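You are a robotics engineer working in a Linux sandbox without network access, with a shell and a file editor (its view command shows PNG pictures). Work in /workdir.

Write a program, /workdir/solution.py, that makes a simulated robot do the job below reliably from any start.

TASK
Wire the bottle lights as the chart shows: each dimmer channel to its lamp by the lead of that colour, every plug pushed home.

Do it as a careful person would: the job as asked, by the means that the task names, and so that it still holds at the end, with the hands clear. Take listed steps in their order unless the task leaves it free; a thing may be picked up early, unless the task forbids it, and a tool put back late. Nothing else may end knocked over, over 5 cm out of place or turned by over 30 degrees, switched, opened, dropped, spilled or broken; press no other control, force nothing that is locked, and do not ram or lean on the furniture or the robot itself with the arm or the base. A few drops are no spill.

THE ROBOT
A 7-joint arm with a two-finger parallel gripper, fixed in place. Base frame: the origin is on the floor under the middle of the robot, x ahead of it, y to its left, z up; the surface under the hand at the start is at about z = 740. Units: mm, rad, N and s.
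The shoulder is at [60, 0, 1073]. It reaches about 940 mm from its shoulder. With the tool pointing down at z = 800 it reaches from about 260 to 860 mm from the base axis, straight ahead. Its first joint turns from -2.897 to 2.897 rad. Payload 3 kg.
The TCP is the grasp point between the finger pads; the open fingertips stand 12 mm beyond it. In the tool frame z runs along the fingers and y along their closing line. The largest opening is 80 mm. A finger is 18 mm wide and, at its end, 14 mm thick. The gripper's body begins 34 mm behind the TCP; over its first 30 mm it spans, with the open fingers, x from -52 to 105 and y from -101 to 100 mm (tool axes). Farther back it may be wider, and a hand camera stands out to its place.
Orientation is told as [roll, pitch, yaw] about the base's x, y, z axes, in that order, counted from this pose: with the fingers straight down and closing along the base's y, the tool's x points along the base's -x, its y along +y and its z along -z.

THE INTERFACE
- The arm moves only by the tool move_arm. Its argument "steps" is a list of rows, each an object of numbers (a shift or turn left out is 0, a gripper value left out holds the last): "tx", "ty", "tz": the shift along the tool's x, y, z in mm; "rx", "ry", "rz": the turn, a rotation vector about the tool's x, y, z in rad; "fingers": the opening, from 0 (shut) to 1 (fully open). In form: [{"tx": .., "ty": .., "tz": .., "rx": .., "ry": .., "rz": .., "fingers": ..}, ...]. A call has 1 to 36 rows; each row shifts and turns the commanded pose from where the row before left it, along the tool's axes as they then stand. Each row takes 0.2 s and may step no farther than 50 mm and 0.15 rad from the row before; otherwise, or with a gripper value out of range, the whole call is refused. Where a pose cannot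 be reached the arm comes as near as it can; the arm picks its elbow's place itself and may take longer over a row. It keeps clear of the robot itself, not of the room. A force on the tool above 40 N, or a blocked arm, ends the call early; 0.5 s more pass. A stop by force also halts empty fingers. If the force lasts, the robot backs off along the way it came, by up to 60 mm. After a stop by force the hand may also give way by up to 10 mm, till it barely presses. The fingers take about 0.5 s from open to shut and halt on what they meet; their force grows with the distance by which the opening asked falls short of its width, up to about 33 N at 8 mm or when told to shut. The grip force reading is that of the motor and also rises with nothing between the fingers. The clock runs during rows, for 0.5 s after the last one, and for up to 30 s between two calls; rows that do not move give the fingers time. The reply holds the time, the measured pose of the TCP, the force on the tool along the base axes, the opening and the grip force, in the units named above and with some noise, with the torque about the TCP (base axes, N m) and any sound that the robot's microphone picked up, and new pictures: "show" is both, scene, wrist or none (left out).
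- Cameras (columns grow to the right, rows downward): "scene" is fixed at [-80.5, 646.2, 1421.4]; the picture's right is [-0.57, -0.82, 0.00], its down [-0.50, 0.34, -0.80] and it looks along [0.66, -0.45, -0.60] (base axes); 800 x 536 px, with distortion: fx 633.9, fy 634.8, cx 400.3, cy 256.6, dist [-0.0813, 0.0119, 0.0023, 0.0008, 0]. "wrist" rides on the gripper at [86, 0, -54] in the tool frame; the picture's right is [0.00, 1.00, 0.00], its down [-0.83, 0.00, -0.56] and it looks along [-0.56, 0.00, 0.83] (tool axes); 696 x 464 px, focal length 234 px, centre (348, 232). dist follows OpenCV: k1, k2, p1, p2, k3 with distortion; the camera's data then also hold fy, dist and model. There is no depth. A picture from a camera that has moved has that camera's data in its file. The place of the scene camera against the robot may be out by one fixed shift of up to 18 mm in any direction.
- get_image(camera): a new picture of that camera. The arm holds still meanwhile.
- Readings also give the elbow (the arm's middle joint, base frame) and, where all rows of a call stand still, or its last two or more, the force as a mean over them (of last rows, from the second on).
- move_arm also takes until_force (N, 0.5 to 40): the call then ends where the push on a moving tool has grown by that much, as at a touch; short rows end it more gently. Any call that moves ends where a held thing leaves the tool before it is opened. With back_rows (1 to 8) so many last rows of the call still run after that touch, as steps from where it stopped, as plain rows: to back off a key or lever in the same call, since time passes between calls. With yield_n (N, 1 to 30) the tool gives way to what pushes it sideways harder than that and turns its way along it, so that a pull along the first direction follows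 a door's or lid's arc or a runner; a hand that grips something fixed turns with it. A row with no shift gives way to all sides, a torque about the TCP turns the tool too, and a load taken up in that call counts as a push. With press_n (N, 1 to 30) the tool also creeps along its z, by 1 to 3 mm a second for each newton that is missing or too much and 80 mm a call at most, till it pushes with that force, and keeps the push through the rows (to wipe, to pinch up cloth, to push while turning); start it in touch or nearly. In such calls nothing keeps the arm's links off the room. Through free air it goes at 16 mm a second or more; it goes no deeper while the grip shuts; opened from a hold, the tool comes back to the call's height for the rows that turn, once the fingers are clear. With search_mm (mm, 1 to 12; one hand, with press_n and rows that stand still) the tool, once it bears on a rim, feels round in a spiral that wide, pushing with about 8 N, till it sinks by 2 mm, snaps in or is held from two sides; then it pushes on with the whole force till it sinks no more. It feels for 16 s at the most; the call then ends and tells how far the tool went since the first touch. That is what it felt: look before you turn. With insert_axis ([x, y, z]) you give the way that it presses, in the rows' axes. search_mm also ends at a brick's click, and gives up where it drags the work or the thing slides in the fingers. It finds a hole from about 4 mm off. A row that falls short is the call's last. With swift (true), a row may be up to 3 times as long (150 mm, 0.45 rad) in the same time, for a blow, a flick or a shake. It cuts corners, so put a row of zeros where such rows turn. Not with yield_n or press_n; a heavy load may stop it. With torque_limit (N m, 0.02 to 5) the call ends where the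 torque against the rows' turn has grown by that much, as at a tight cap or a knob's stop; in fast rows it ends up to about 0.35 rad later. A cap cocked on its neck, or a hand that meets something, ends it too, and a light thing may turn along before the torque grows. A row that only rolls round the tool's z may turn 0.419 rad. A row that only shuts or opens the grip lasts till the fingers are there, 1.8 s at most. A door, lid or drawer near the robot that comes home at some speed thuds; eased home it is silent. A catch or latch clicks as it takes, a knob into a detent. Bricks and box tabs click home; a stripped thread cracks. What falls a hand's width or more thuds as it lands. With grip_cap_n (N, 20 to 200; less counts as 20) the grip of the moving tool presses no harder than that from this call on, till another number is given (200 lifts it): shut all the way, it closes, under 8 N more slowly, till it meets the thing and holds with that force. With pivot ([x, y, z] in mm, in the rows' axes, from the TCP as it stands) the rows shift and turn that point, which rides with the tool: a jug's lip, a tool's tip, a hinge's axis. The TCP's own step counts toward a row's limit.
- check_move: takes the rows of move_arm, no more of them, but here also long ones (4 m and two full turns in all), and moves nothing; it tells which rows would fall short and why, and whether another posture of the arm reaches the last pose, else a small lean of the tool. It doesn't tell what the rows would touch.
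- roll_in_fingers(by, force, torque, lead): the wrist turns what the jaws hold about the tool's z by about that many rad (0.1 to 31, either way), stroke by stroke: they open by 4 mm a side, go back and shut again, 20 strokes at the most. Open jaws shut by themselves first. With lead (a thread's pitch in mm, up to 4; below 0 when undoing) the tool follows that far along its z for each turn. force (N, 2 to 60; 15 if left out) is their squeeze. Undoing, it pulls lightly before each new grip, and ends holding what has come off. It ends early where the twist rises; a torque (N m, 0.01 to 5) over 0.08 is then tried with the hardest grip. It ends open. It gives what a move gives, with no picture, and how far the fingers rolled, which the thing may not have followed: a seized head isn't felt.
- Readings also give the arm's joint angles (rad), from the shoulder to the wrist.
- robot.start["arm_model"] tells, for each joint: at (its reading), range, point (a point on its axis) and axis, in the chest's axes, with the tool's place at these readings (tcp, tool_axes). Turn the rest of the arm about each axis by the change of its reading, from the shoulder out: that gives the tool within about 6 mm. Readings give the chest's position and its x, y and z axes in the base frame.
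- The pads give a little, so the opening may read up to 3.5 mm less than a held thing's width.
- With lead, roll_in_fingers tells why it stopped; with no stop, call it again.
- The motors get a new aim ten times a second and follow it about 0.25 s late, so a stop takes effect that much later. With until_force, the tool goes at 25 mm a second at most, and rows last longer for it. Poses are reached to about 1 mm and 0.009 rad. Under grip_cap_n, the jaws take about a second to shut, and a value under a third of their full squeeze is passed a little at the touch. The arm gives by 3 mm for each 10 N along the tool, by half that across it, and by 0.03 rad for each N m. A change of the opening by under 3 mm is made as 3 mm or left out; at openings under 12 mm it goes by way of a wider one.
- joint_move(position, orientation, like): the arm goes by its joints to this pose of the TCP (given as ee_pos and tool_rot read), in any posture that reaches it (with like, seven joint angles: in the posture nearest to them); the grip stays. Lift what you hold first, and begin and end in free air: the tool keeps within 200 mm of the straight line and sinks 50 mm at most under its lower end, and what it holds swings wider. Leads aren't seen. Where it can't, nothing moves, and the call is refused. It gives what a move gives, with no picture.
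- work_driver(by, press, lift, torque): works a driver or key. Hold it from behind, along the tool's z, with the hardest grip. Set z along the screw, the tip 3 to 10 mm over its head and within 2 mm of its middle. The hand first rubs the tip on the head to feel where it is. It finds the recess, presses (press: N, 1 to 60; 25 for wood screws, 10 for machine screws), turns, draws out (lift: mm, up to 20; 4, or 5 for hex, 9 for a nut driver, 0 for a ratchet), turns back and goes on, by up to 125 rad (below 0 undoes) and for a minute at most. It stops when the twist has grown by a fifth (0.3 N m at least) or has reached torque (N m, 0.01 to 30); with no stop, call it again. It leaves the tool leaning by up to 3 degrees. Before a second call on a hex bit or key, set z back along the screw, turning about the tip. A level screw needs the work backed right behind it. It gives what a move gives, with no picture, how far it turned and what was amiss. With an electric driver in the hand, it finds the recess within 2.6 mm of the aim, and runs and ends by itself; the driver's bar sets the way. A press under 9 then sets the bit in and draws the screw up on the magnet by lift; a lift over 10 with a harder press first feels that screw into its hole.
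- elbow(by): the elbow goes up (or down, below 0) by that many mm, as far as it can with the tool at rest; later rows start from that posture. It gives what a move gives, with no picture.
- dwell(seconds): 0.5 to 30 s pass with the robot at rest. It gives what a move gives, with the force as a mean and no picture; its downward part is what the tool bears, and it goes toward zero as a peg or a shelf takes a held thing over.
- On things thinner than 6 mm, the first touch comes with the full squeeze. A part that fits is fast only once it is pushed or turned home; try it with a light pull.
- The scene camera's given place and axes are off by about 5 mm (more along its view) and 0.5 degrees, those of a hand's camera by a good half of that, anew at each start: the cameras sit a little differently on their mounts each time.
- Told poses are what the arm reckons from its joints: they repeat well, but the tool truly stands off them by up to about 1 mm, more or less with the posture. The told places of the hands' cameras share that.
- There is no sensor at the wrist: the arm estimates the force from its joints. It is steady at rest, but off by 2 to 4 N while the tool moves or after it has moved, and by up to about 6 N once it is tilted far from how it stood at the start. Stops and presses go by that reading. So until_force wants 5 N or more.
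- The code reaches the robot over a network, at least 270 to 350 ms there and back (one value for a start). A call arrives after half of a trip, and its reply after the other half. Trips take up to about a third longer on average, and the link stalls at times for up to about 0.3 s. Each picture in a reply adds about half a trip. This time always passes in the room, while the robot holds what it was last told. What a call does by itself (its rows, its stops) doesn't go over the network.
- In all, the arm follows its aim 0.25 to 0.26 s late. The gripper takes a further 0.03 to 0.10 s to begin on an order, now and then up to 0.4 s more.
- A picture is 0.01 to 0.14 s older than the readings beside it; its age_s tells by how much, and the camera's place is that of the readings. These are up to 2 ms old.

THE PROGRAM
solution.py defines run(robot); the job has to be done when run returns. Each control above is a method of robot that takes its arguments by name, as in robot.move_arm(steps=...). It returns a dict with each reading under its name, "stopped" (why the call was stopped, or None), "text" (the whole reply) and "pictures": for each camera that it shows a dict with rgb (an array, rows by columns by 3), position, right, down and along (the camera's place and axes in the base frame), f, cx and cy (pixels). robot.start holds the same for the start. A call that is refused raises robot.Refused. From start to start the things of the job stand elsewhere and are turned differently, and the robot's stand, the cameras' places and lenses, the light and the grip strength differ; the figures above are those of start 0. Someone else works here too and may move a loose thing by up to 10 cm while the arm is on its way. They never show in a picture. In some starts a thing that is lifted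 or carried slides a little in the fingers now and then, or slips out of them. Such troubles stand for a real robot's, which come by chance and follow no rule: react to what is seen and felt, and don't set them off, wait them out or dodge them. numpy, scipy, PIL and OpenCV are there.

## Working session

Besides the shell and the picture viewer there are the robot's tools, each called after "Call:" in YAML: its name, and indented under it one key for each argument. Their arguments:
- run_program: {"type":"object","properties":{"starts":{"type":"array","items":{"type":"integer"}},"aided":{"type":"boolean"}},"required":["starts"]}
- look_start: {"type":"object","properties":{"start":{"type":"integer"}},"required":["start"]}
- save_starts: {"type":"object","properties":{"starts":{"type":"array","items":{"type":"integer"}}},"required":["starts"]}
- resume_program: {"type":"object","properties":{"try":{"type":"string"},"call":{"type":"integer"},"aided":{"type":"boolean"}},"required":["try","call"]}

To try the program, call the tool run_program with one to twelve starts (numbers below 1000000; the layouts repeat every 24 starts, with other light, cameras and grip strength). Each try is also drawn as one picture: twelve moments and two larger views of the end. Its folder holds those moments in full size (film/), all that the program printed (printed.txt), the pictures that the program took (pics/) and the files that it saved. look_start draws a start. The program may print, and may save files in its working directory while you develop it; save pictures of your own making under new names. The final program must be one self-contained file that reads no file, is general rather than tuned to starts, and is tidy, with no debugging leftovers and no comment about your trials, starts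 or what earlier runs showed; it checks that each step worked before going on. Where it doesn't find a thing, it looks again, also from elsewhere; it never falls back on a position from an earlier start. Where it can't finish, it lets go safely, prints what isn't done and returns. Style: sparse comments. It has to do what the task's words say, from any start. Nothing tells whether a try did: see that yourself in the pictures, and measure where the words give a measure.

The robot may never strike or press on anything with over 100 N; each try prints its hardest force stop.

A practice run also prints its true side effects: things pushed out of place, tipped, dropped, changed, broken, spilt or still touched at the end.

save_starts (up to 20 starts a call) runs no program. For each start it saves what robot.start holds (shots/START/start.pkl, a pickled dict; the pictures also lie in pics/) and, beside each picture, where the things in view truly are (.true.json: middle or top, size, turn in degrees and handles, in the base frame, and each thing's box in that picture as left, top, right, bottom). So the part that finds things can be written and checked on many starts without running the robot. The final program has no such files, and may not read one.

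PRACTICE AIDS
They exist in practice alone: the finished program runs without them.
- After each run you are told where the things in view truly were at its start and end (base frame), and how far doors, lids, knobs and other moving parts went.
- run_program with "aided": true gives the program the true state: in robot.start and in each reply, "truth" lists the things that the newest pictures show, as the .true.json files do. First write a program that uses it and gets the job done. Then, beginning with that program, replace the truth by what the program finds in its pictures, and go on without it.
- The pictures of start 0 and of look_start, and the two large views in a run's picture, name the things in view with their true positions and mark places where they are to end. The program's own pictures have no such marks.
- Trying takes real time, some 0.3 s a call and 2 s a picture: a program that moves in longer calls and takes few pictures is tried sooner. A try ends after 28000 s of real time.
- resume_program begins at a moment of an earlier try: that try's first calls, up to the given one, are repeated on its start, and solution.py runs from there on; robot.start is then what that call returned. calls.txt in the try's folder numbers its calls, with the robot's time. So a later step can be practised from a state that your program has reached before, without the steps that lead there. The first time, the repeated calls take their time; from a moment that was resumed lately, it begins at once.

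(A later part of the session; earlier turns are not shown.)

```bash
cd /workdir && cat src/d_grasp.py src/e_arm.py src/z_dbg.py
```

```text
def block(xs, ys, zs):
    return np.array(list(itertools.product(xs, ys, zs)), float)


# Points on the hand in tool axes: body, the block ahead of it, camera and fingers.
HAND = np.concatenate([block((-23, 23), np.linspace(-102, 102, 15), (-34, -50)),
                       block((-32, 32), np.linspace(-102, 102, 7), (-70,)),
                       block((-52,), (-35, 0, 35), (-34, -60)),
                       block((60, 85, 105), (-22, 0, 22), (-42, -70)),
                       block((-10, 10), (-28, 0, 28), (12, -4)), block((-11, 11), (-40, 40), (-20,))])
LEAN, GRIP_BACK, GRIP_OVER = 0.25, 3.0, 8.5


def hand_room(place, axes, boxes, plugged):
    """The least distance of the hand from the boxes and from the plugs in the (box, socket) pairs."""
    points = place + HAND @ axes.T
    room = min(box.distance(points).min() for box in boxes)
    for box, name in plugged:
        spine = box.socket(name) - np.array([8, 20, 32, 44])[:, None] * box.ahead
        room = min(room, np.linalg.norm(points[:, None] - spine, axis=-1).min() - BARREL_R + 3)
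    return room


def cords_in_way(views, target, place, axes, gap):
    """The cost of the cords that the fingers would meet; infinite where one could get caught in them."""
    flat = np.array([heading(yaw_of(-axes[:, 0])), heading(yaw_of(axes[:, 1])), UP])
    local = block(np.arange(-10, 11, 2), np.arange(-32, 33, 2), [2.5, 7, *np.arange(14, 50, 3)])
    local = local[np.abs(local[:, 1]) < gap / 2 + 15]
    points = np.array([*(place + 11 * axes[:, 2])[:2], TABLE]) + local @ flat
    labels = lead_at(views, points)
    own = np.abs((points - target.middle) @ heading(target.yaw + np.pi / 2)) < 12
    labels[own & (labels == COLOURS.index(target.colour))] = -1
    low, between = local[:, 2] < 10, np.abs(local[:, 1]) < gap / 2 + 2
    high = np.zeros(len(points), bool)
    for number in set(labels[~low & (labels >= 0)]):
        chosen = ~low & (labels == number)
        high[chosen] = raised(views, COLOURS[number], points[chosen])
    if (high & between).sum() > 5 or high.sum() > 25:
        return np.inf
    return float((low & (labels >= 0)) @ np.where(between, 0.4, 0.2) + high.sum())


class Grasp:
    def __init__(self, plug, place, axes, gap, cost):
        self.plug, self.place, self.axes, self.gap, self.cost = plug, place, axes, gap, cost


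def plan_grasp(arm, views, plug, boxes, plugged, lean):
    """The grasp nearest to the one that gives this lean at the socket and keeps clear of things, or None."""
    lean += np.arcsin(plug.axis[2])
    options = sorted((40 * abs(twist) + 30 * abs(tilt - lean) + 80 * abs(roll), twist, tilt, roll)
                     for twist in (0, -0.15, 0.15, -0.3, 0.3, -0.45, 0.45)
                     for tilt in set(np.clip(lean + np.array([0, -0.14, -0.07, 0.08]), -0.3, 0.33))
                     for roll in (0, -0.08, 0.08))
    for cost, twist, tilt, roll in options:
        axes = tool_axes(plug.yaw + twist, tilt, roll)
        grasps = []
        for back, gap in itertools.product((GRIP_BACK, GRIP_BACK + 4), (28 + 14 * abs(twist), 21 + 22 * abs(twist))):
            place = plug.middle - back * heading(plug.yaw + twist) - GRIP_OVER * np.tan(roll) * axes[:, 1]
            place[2] = max(plug.middle[2] - 1, TABLE + BARREL_R + 25 * abs(roll)) + GRIP_OVER
            if arm.reaches(place, axes) and hand_room(place, axes, boxes, plugged) > 6:
                cords = cords_in_way(views, plug, place, axes, gap)
                grasps.append(Grasp(plug, place, axes, gap, cost + cords + back - GRIP_BACK + 3 * (gap < 28)))
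        if grasps:
            return min((grasp for grasp in grasps if grasp.cost < np.inf), key=lambda grasp: grasp.cost, default=None)
    return None


def plan_pinch(arm, views, piece, boxes, plugged):
    """The same for a piece of cord on the table, given like a plug."""
    if lead_at(views, piece.middle + np.array([[0, 0, 0], [0, 0, 2]])).max() != COLOURS.index(piece.colour):
        return None
    for twist, tilt in itertools.product((0, -0.35, 0.35, np.pi), (0.05, 0.2, 0.33)):
        axes = tool_axes(piece.yaw + twist, tilt)
        place = piece.middle - CORD_R * UP - 12 * axes[:, 2] + 9 * np.sin(tilt) * UP
        if arm.reaches(place, axes) and hand_room(place, axes, boxes, plugged) > 8:
            cost = 5 * cords_in_way(views, piece, place, axes, 18) + 5 * abs(twist) + 30 * tilt
            return Grasp(piece, place, axes, 18, cost) if cost < np.inf else None
    return None


class Arm:
    """Moves the tool through poses in the base frame and keeps track of the commanded pose."""
    REACH, SAFE_Z = 702.0, BOX_TOP + 28

    def __init__(self, robot):
        self.robot, self.reply = robot, robot.start
        self.place, self.axes = pose_of(robot.start)
        self.shoulder = np.add(robot.start['chest position'],
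                               np.dot(robot.start['arm_model']['point'][1], robot.start['chest axes']))
        self.heard = ''

    @property
    def gap(self):
        return self.reply['finger_gap']

    @property
    def force(self):
        return np.array(self.reply['wrist_force'], float)

    def measured(self):
        return pose_of(self.reply)

    def stretch(self, place, axes):
        """The distance from shoulder to wrist that a pose needs."""
        span = place - 207 * axes[:, 2] - self.shoulder
        along = span @ axes[:, 2]
        return np.hypot(along, np.linalg.norm(span - along * axes[:, 2]) - 88)

    def angles(self, place, axes):
        """Yaw, lean and roll, with the yaw counted the way that the last joint can turn."""
        yaw, roll, lean = Rotation.from_matrix(axes @ TOOL_DOWN).as_euler('ZXY')
        middle = yaw_of(place - self.shoulder) + np.pi / 4
        return np.array([middle + wrap(yaw - middle), -lean, roll])

    def reaches(self, place, axes):
        twist = self.angles(place, axes)[0] - yaw_of(place - self.shoulder) - np.pi / 4
        return self.stretch(place, axes) < self.REACH and abs(twist) < 2.68

    def eased(self, place, axes):
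        """The axes, tilted outward as far as it takes to reach place."""
        hinge = unit(np.cross(place - self.shoulder, UP))
        tilted = (turn(tilt * hinge) @ axes for tilt in np.arange(0, 0.9, 0.01))
        return next((t for t in tilted if self.stretch(place, t) < self.REACH), axes)

    def rows(self, poses, step):
        place, axes, rows = self.place, self.axes, []
        for goal, goal_axes in poses:
            start, angles = place, self.angles(place, axes)
            change = np.zeros(3) if goal_axes is None else self.angles(goal, goal_axes) - angles
            count = int(max(1, np.ceil(np.linalg.norm(goal - start) / step), np.ceil(np.linalg.norm(change) / 0.1)))
            for part in np.arange(1, count + 1) / count:
                there = start + part * (goal - start)
                twist = Rotation.from_matrix(axes.T @ self.eased(there, tool_axes(*angles + part * change))).as_rotvec()
                twist *= min(1, 0.149 / max(np.linalg.norm(twist), 1e-9))
                values = np.concatenate([axes.T @ (there - place), twist])
                place, axes = there, axes @ turn(twist)
                rows.append((dict(zip(('tx', 'ty', 'tz', 'rx', 'ry', 'rz'), map(float, values))), place, axes))
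        return rows

    def follow(self, poses, step=40.0, gap=None, look=False, rest=0, loaded=False, **options):
        """Goes through (place, axes) poses; False where the arm was stopped or fell short."""
        rows = self.rows(poses, step)
        rows += [({}, *rows[-1][1:])] * (rest + look)
        if gap is not None:
            rows[0][0]['fingers'] = float(gap) / 80
        self.heard = ''
        while rows:
            part, rows = rows[:36], rows[36:]
            self.reply = self.robot.move_arm(steps=[row for row, _, _ in part],
                                             show='wrist' if look and not rows else 'none', **options)
            PICS[0] += bool(look and not rows)  # dbg
            self.heard += ''.join(line for line in self.reply['text'].splitlines() if line.startswith('heard'))
            self.place, self.axes = part[-1][1:]
            place, axes = self.measured()
            failed = bool(self.reply['stopped']) or 'out of reach' in self.reply['text']
            astray = (np.linalg.norm(place - self.place) > 3
                      or Rotation.from_matrix(axes.T @ self.axes).magnitude() > 0.015)
            if failed or astray and not loaded or self.heard: log('arm', self.place, place, self.force, self.gap, [l[:150] for l in self.reply['text'].splitlines() if l.startswith(('stopped', 'out of', 'heard'))])  # dbg
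            if failed or astray and not loaded:
                self.place, self.axes = place, axes
            if failed:
                return False
        return True

    def go(self, place, axes=None, **options):
        return self.follow([(place, axes)], **options)

    def carry(self, poses):
        """Goes through poses slowly; False as soon as something holds the hand back or its load is lost."""
        free = self.force
        for pose in poses:
            for _ in range(5):
                if self.follow([pose], until_force=7):
                    break
                self.go(self.place, rest=1)
                log('held back', self.force - free, self.gap)  # dbg
                if np.linalg.norm(self.force - free) > 5.5 or self.gap < 0.5:
                    return False
            else:
                return False
        return True

    def travel(self, place, axes, **options):
        """Goes to a pose without passing lower than the tops of the boxes on the way."""
        way = [(np.array([*self.place[:2], self.SAFE_Z]), None)] * bool(self.place[2] < self.SAFE_Z - 3)
        way += [(np.array([*place[:2], self.SAFE_Z]), axes)] * bool(place[2] < self.SAFE_Z - 3)
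        return self.follow(way + [(place, axes)], **options)

    def grip(self, gap, **options):
        return self.go(self.place, gap=gap, rest=2, loaded=True, **options)


import pickle
JOB = []
PICS = [0]


def fmt(x):
    if isinstance(x, (float, np.floating)): return '%.2f' % x
    if isinstance(x, (tuple, list, np.ndarray)): return '[' + ' '.join(fmt(v) for v in x) + ']'
    if isinstance(x, dict): return ' '.join(k + ':' + fmt(v) for k, v in x.items())
    return str(x)


def log(*a):
    if JOB:
        with open('log.txt', 'a') as f: f.write('%.0f #%d ' % (JOB[-1].arm.reply['time_s'], PICS[0]) + ' '.join(fmt(x) for x in a) + '\n')


def save(name, x):
    pickle.dump(x, open(name + '.pkl', 'wb'))


def shot(job):
    job.robot.get_image(camera='scene')
```

```bash
cd /workdir && cat src/f_job.py
```

```text
class Setback(Exception):
    """A step did not work; the job goes on from a new look at the table."""


class Job:
    def __init__(self, robot):
        self.robot, self.arm = robot, Arm(robot)
        self.mount, self.gains, self.boxes, self.row = np.zeros(6), None, None, None
        self.plugged = {colour: [] for colour in COLOURS}
        self.setbacks = dict.fromkeys(COLOURS, 0)
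        self.bad_spots = []
        self.held = None

    def box_of(self, name):
        return next(box for box in self.boxes if name in box.names)

    def socket(self, name):
        return self.box_of(name).socket(name)

    def in_sockets(self):
        return [(self.box_of(name), name) for names in self.plugged.values() for name in names]

    def spot(self, ahead, left, z):
        return self.row.middle + ahead * self.row.ahead + left * self.row.left + (z - SOCKET_Z) * UP

    def in_row(self, point):
        """How far a point is ahead of the socket faces and to the left of the dimmer's middle."""
        return (point - self.row.middle) @ self.row.ahead, (point - self.row.middle) @ self.row.left

    def ends(self, colour):
        """A lead's sockets: the right-hand one, then the left-hand one."""
        return sorted(CHART[colour], key=lambda name: self.in_row(self.socket(name))[1])

    def move(self, how, *pose, **options):
        if not how(*pose, **options):
            raise Setback('the arm was stopped or fell short')

    def look(self, place, axes, **options):
        self.move(self.arm.travel, place, axes, look=True, **options)
        return HandView(self.arm.reply, self.mount, self.gains, self.row)

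    def find_boxes(self):
        arm = self.arm
        discs = [disc for picture in self.robot.start['pictures'].values() for disc in find_discs(View(picture))]
        self.boxes = fit_row(discs)
        self.row = self.boxes[1]
        arm.travel(self.spot(-150, 0, 1010), tool_axes(self.row.yaw, -0.1), look=True, gap=0)
        overview = View(arm.reply['pictures']['wrist'])
        self.boxes = fit_row(find_discs(overview)) or self.boxes
        self.row = self.boxes[1]
        self.gains = white_balance(overview, self.row)
        views = []
        for ahead, left, z, yaw, lean, roll in ((-100, 0, 850, 0, 0.1, 0), (-100, 90, 850, -0.6, 0.1, 0),
                                                (-110, 200, 840, 0, 0.4, 0), (-100, -90, 850, 0.6, 0.1, 0),
                                                (-110, -200, 840, 0, 0.3, -0.3), (-70, 0, 810, 0, 0.3, 0)):
            arm.travel(self.spot(ahead, left, z), tool_axes(self.row.yaw + yaw, lean, roll), look=True, gap=80)
            views.append(View(arm.reply['pictures']['wrist']))
        self.mount = calibrate(views, self.boxes)
        self.row = Box(1, self.boxes[1].middle, self.boxes[1].yaw)
        log('row', self.row.middle, self.row.yaw, self.mount[:3], self.mount[3:] * 1000)  # dbg
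        save('cal', (self.mount, self.gains, [(b.middle, b.yaw) for b in self.boxes]))  # dbg

    def survey(self):
        stations = [(-130, -270), (-80, -90), (-130, 90), (-80, 270)][::1 if self.in_row(self.arm.place)[1] < 0 else -1]
        return [self.look(self.spot(ahead, left, 935), tool_axes(self.row.yaw, -0.15), gap=30) for ahead, left in stations]

    def loose_plugs(self, views, colour):
        count = 2 - len(self.plugged[colour])
        return find_plugs(views, colour, self.boxes)[:count] if count else []

    def plan(self, views, plug, name):
        """A grasp of the plug, leaning as far as the arm has to in order to reach the named socket."""
        box = self.box_of(name)
        place = box.socket(name) - 12 * box.ahead + GRIP_OVER * UP
        lean = min(self.arm.angles(place, self.arm.eased(place, tool_axes(box.yaw, LEAN)))[1], 0.33)
        grasp = plan_grasp(self.arm, views, plug, self.boxes, self.in_sockets(), lean)
        if grasp:
            grasp.cost += 40 * sum(np.linalg.norm(plug.middle - spot) < 12 for spot in self.bad_spots)
        return grasp if grasp and grasp.cost < 75 else None

    def next_colour(self, loose):
        """A lead that is half done, or else the one whose cord will bury the fewest loose plugs."""
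        def cost(colour):
            low, high = (self.in_row(self.socket(name))[1] for name in self.ends(colour))
            depths = [min(np.clip(min(left - low, high - left) + 45, 0, 60)
                          for _, left in (self.in_row(plug.middle) for plug in plugs))
                      for other, plugs in loose.items() if other != colour and plugs]
            return sum(depths) - 400 * len(self.plugged[colour]) + 300 * (self.setbacks[colour] // 4)

        return min((colour for colour in COLOURS if len(self.plugged[colour]) < 2), key=cost)

    def near_enough(self, held, free, name, other):
        """Whether a lead can go to its first socket with its free plug left where it lies."""
        side = np.sign((self.socket(other) - self.socket(name)) @ self.row.left)
        offset = side * (free.middle - self.socket(name)) @ self.row.left
        return (30 < offset < 230 and side * (free.middle - held.middle) @ self.row.left > 20
                and self.in_row(free.middle)[0] < -95 and free.axis @ self.row.ahead > 0.6)

    def advance(self, views, colour, plugs):
        """Gets one more plug of a lead home, or else pulls one to where it can be taken."""
        right, left = self.ends(colour)
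        moves = []
        for plug, (name, other) in itertools.product(plugs, ((right, left), (left, right))):
            grasp = name not in self.plugged[colour] and self.plan(views, plug, name)
            free = next((p for p in plugs if p is not plug), None)
            if grasp and (self.plugged[colour] or free and self.near_enough(plug, free, name, other)
                          and self.plan(views, free, other)):
                moves.append((grasp.cost, plug, name, False))
            elif grasp and name == right:
                moves.append((grasp.cost + 15, plug, name, True))
        if not moves:
            return self.tug(views, colour, plugs)
        cost, plug, name, afresh = min(moves, key=lambda move: move[0])
        log('move', colour, name, cost, afresh)  # dbg
        self.pick(plug, name)
        if afresh:
            self.lay_out(self.free_spot(views, colour, -175, self.in_row(self.socket(name))[1] + 255, 55))
        self.plug_in(name)

    def free_spot(self, views, colour, ahead, left, leeway):
        """The spot near this one that is freest of other leads."""
        step, middle = 2.5, self.spot(ahead, left, TABLE)
        points = grid(middle, self.row.left, self.row.ahead, leeway + 70, 100, step)
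        labels = np.array([lead_at(views, points + z * UP) for z in (2.5, 7, 12, 18, 25)])
        taken = ((labels >= 0) & (labels != COLOURS.index(colour))).any(0)
        cost = 150 * cv2.GaussianBlur(taken.astype(np.float32), (0, 0), 18 / step)
        cost += 3 * ((points - middle) @ self.row.ahead / 32) ** 4 + 3 * ((points - middle) @ self.row.left / leeway) ** 4
        return points[np.unravel_index(cost.argmin(), cost.shape)]

    def close_views(self, point, yaw):
        yaw = self.row.yaw + np.clip(wrap(yaw - self.row.yaw), -0.9, 0.9)
        return [self.look(np.array([*point[:2], 850]) + ahead * heading(yaw) + left * heading(yaw + np.pi / 2),
                          tool_axes(yaw, 0.05), gap=30) for ahead, left in ((0, 45), (40, -45))]

    def descend(self, grasp):
        arm = self.arm
        self.move(arm.go, grasp.place + 45 * UP, grasp.axes, step=10, gap=grasp.gap)
        if not arm.go(grasp.place, until_force=9):
            if arm.place[2] > grasp.place[2] + 3.5:
                raise Setback('the fingers met something')
            arm.go(arm.place + 0.5 * UP)
        arm.grip(0)
        log('gripped', arm.gap, arm.measured()[0] - grasp.place, arm.force)  # dbg

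    def pick(self, seen, name):
        arm, colour = self.arm, seen.colour
        views = self.close_views(seen.middle, seen.yaw)
        plug = min(find_plugs(views, colour, self.boxes), default=None,
                   key=lambda plug: np.linalg.norm(plug.middle - seen.middle))
        if plug is None or np.linalg.norm(plug.middle - seen.middle) > 30:
            raise Setback('the plug is no longer there')
        grasp = self.plan(views, plug, name)
        if grasp:
            views.append(self.look(grasp.place + 60 * UP, grasp.axes, gap=grasp.gap))
            again = fit_plug(views[-1:], plug, (2, 2, 0.3, 0.1, 0.03))
            if again.match < 0.5 or np.linalg.norm(again.middle - plug.middle) > 4:
                raise Setback('the plug has moved')
            plug = fit_plug(views, plug, (5, 5, 3, 0.3, 0.3))
            grasp = self.plan(views, plug, name)
        if not grasp:
            self.bad_spots += [plug.middle] * 2
            raise Setback('no room for the hand')
        log('grasp', colour, self.in_row(plug.middle), plug.middle[2], 'pitch', np.degrees(plug.axis[2]), 'match', plug.match, again.match, 'cost', grasp.cost, 'gap', grasp.gap, arm.angles(grasp.place, grasp.axes) - [plug.yaw, 0, 0])  # dbg
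        self.bad_spots.append(plug.middle)
        self.descend(grasp)
        if not 12 < arm.gap < 15.8:
            raise Setback('the fingers did not close on the plug alone')
        place, axes = arm.measured()
        if not arm.carry([(arm.place + 60 * UP, None)]):
            arm.go(place, step=10)
            raise Setback('the lead is caught')
        self.bad_spots.pop()
        self.held = Plug(colour, (plug.middle - place) @ axes * [1, 0, 1], unit(plug.axis @ axes * [1, 0, 1]))

    def tug(self, views, colour, plugs):
        """Pinches the cord behind a plug that cannot be taken, and lays that plug down in the open."""
        arm, options = self.arm, []
        for plug in plugs:
            trace = trace_cord(views, plug)
            options += [(4 * k, trace[k], trace[k - 2] - trace[k + 2]) for k in range(5, min(len(trace) - 2, 45), 2)]
        pinches = [(length, plan_pinch(arm, views, Plug(colour, point, unit(way)), self.boxes, self.in_sockets()))
                   for length, point, way in options]
        pinches = [(pinch.cost + abs(length - 45) / 6 + 30 * sum(np.linalg.norm(pinch.place - spot) < 20 for spot in self.bad_spots),
                    length, pinch) for length, pinch in pinches if pinch]
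        if not pinches:
            raise Setback('no part of the lead can be taken')
        cost, length, pinch = min(pinches, key=lambda option: option[0])
        self.bad_spots.append(pinch.place)
        piece, reach = pinch.plug, length + BARREL_HALF + SLEEVE
        log('tug', colour, cost, length, self.in_row(piece.middle), np.degrees(wrap(piece.yaw - self.row.yaw)), arm.angles(pinch.place, pinch.axes) - [piece.yaw, 0, 0])  # dbg
        view = self.look(pinch.place + 70 * UP, pinch.axes, gap=pinch.gap)
        if COLOURS.index(colour) not in view.label_at(piece.middle + np.arange(-3, 4)[:, None] * pinch.axes[:, 1]):
            raise Setback('the cord has moved')
        self.descend(pinch)
        if not 0.8 < arm.gap < 6:
            raise Setback('the fingers did not close on the cord alone')
        ahead, left = self.in_row(piece.middle)
        goal = self.free_spot(views, colour, -180, np.clip(left, -300, 350), 70)
        angle = np.arccos(np.clip((255 + self.in_row(goal)[0]) / reach, 0, 1))
        yaw = self.row.yaw + angle * (1 if wrap(piece.yaw - self.row.yaw) > -0.6 else -1)
        end, axes = goal - reach * heading(yaw) + 17 * UP, turn((yaw - piece.yaw) * UP) @ pinch.axes
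        back = arm.place - min(0.7 * reach, max(ahead + 250, 0)) * piece.axis
        high = (0.6 * reach + 15) * UP
        log('tug to', self.in_row(goal), np.degrees(yaw - self.row.yaw))  # dbg
        if not arm.carry([(arm.place + 10 * UP, None), (back + 30 * UP, None), (back + high, None),
                          (end + high + 0.3 * reach * heading(yaw), axes), (end, axes)]):
            arm.go(np.array([*arm.place[:2], TABLE + 25]), until_force=7)
        self.let_go()

    def carry(self, poses):
        if not self.arm.carry(poses):
            raise Setback('the lead is caught or has slipped out')

    def check_hold(self):
        """Measures, in the last picture, how the plug sits in the fingers."""
        if self.arm.gap < 10:
            raise Setback('the plug has slipped out')
        place, axes = self.arm.measured()
        guess = Plug(self.held.colour, place + axes @ self.held.middle, axes @ self.held.axis)
        view = HandView(self.arm.reply, self.mount, self.gains, self.row, guess)
        starts = [(0, 0, up, 0, pitch) for up in (-4, 0, 4) for pitch in (-0.3, 0, 0.3)]
        plug = fit_plug([view], guess, (1.5, 0.7, 3, 0.03, 0.3), starts)
        log('hold', self.held.colour, plug.match, (plug.middle - place) @ axes, 'shift', (plug.middle - guess.middle) @ axes, 'pitch', np.degrees(np.arcsin(plug.axis[2])), np.degrees(np.arcsin(guess.axis[2])), 'gap', self.arm.gap)  # dbg
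        if plug.match > 0.6:
            self.held = Plug(plug.colour, (plug.middle - place) @ axes, unit(plug.axis @ axes * [1, 0, 1]))

    def lay_out(self, landing):
        """Lifts the lead clear by the held plug, lets the free plug down at landing and lays the cord to the right."""
        arm, top = self.arm, TABLE + CORD_LENGTH + 62
        ahead, left = self.in_row(arm.place)
        self.carry([(self.spot(min(ahead, -110), left, 900), None), (self.spot(-130, left, top), None)])
        ahead, left = self.in_row(landing)
        yaw = self.row.yaw + max(-np.pi / 2, wrap(yaw_of(self.spot(ahead, left - 100, 0) - arm.shoulder) - self.row.yaw) - 1.75)
        over, axes = landing + 100 * heading(yaw), tool_axes(yaw, LEAN)
        log('lay', ahead, left, np.degrees(yaw - self.row.yaw))  # dbg
        self.move(arm.go, over + (top - TABLE) * UP, axes, step=18, rest=6)
        shot(self)  # dbg
        ahead = self.in_row(over)[0]
        self.move(arm.follow, [(over + (top - TABLE - 40) * UP, axes), (self.spot(ahead, left - 165, 1070), axes),
                               (self.spot(ahead, left - 245, 975), axes), (self.spot(ahead, left - 310, 865), axes)], step=12)
        shot(self)  # dbg

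    def socket_pose(self, name):
        """The tool's pose with the held plug's pin just at the socket's mouth."""
        box = self.box_of(name)
        lean = np.clip(np.arctan2(self.held.axis[2], -self.held.axis[0]), 0.12, 0.5)
        tip = self.held.middle + (BARREL_HALF + PIN) * self.held.axis
        options = sorted((abs(more) + 0.4 * abs(roll), more, roll) for more in np.arange(0, 0.3, 0.02)
                         for roll in np.arange(-0.2, 0.21, 0.02))
        for _, more, roll in options:
            axes = tool_axes(box.yaw, lean + more, roll)
            place = box.socket(name) + 0.5 * UP - axes @ tip
            if self.arm.reaches(place + (PIN + 6) * box.ahead, axes):
                return place, axes
        raise Setback('the socket is out of reach')

    def sight_socket(self, name):
        """Measures the socket's place from two poses, on the side where the cord does not hide it."""
        arm, box, axes = self.arm, self.box_of(name), self.socket_pose(name)[1]
        side = 1 if name == self.ends(self.held.colour)[0] else -1
        far, near = (box.socket(name) - axes @ [x, -24 * side, z] for x, z in ((-55, 80), (-20, 62)))
        if arm.place[2] < arm.SAFE_Z:
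            self.carry([(np.array([*arm.place[:2], arm.SAFE_Z]), None)])
        self.carry([(far, axes)])
        views = [self.look(place, axes, step=15) for place in (far, near)]
        before = box.socket(name)  # dbg
        if not refit_box(views, box, name):
            raise Setback('the socket is not where it was')
        log('box', name, self.in_row(box.socket(name) - before + self.row.middle), np.degrees(box.yaw - self.row.yaw))  # dbg

    def push_in(self, name):
        """Pushes until the plug snaps home. Returns False where the pin met the face beside the hole."""
        arm, box = self.arm, self.box_of(name)
        mouth, base = self.socket_pose(name)[0], arm.force
        trace = []  # dbg
        for _ in range(22):
            arm.go(arm.place + 1.5 * box.ahead, loaded=True)
            depth, push = (arm.measured()[0] - mouth) @ box.ahead, (base - arm.force) @ box.ahead
            trace.append('%.1f:%.0f' % (depth, push))  # dbg
            if 'snap' in arm.heard:
                arm.go(arm.place + 1.0 * box.ahead, loaded=True)
                log('snap', name, *trace, 'end %.1f:%.0f' % ((arm.measured()[0] - mouth) @ box.ahead, (base - arm.force) @ box.ahead), 'off', (arm.measured()[0] - mouth) @ box.left, (arm.measured()[0] - mouth)[2], 'F', (arm.force - base) @ box.left, (arm.force - base)[2])  # dbg
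                return True
            if push > (30 if depth > 2.5 else 10) or depth > PIN + 5:
                break
        log('nosnap', name, *trace)  # dbg
        return False

    def plug_in(self, name):
        arm, box = self.arm, self.box_of(name)
        for left, up in ((0, 0), (0, 0), (0, -2), (0, 2), (2, 0), (-2, 0)):
            self.sight_socket(name)
            place, axes = self.socket_pose(name)
            self.move(arm.go, place - 12 * box.ahead + 25 * UP, axes, step=12)
            self.move(arm.go, place - 10 * box.ahead, axes, until_force=10, look=True)
            self.check_hold()
            place, axes = self.socket_pose(name)
            place = place - 3 * box.ahead + left * box.left + up * UP
            self.move(arm.go, place, axes, step=4)
            self.move(arm.go, arm.place + 0.7 * (place - arm.measured()[0]))
            log('aim', name, arm.angles(place, axes) - [box.yaw, 0, 0], arm.stretch(place, axes), arm.measured()[0] - place)  # dbg
            if self.push_in(name):
                arm.go(arm.measured()[0])
                arm.grip(22)
                self.plugged[self.held.colour].append(name)
                self.held = None
                self.move(arm.go, arm.place + 30 * UP, step=8)
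                return
            arm.go(place - 8 * box.ahead, step=4)
        raise Setback('the plug does not go in')

    def let_go(self):
        """Lays down what the fingers hold, opens them and rises."""
        arm = self.arm
        if self.held and arm.gap > 10:
            ahead, left = self.in_row(arm.place)
            place = self.spot(min(ahead, -140), left, TABLE + 60)
            arm.carry([(np.array([*place[:2], max(arm.place[2], place[2])]), tool_axes(self.row.yaw, LEAN))])
            arm.go(np.array([*arm.place[:2], TABLE + 60]), step=15)
            arm.go(arm.place - 43 * UP, until_force=7)
        self.held = None
        arm.grip(max(arm.gap + 6, 24))
        arm.carry([(np.array([*arm.place[:2], max(arm.place[2], arm.SAFE_Z)]), None)])

    def work(self):
        self.find_boxes()
        for _ in range(22):
            if all(len(names) == 2 for names in self.plugged.values()):
                break
            colour = None
            try:
                views = self.survey()
                loose = {colour: self.loose_plugs(views, colour) for colour in COLOURS}
                log('survey', {c: [(*np.round(self.in_row(p.middle)).astype(int).tolist(), round(p.middle[2]), round(np.degrees(wrap(p.yaw - self.row.yaw))), round(p.match, 2)) for p in ps] for c, ps in loose.items() if len(self.plugged[c]) < 2})  # dbg
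                colour = self.next_colour(loose)
                self.advance(views, colour, loose[colour])
            except Setback as setback:
                log('SETBACK', colour, setback)  # dbg
                shot(self)  # dbg
                if colour:
                    self.setbacks[colour] += 1
                self.let_go()
        self.survey()
        print({colour: len(names) for colour, names in self.plugged.items()}, list(self.setbacks.values()))


def run(robot):
    job = Job(robot)
    JOB.append(job)  # dbg
    job.work()
```

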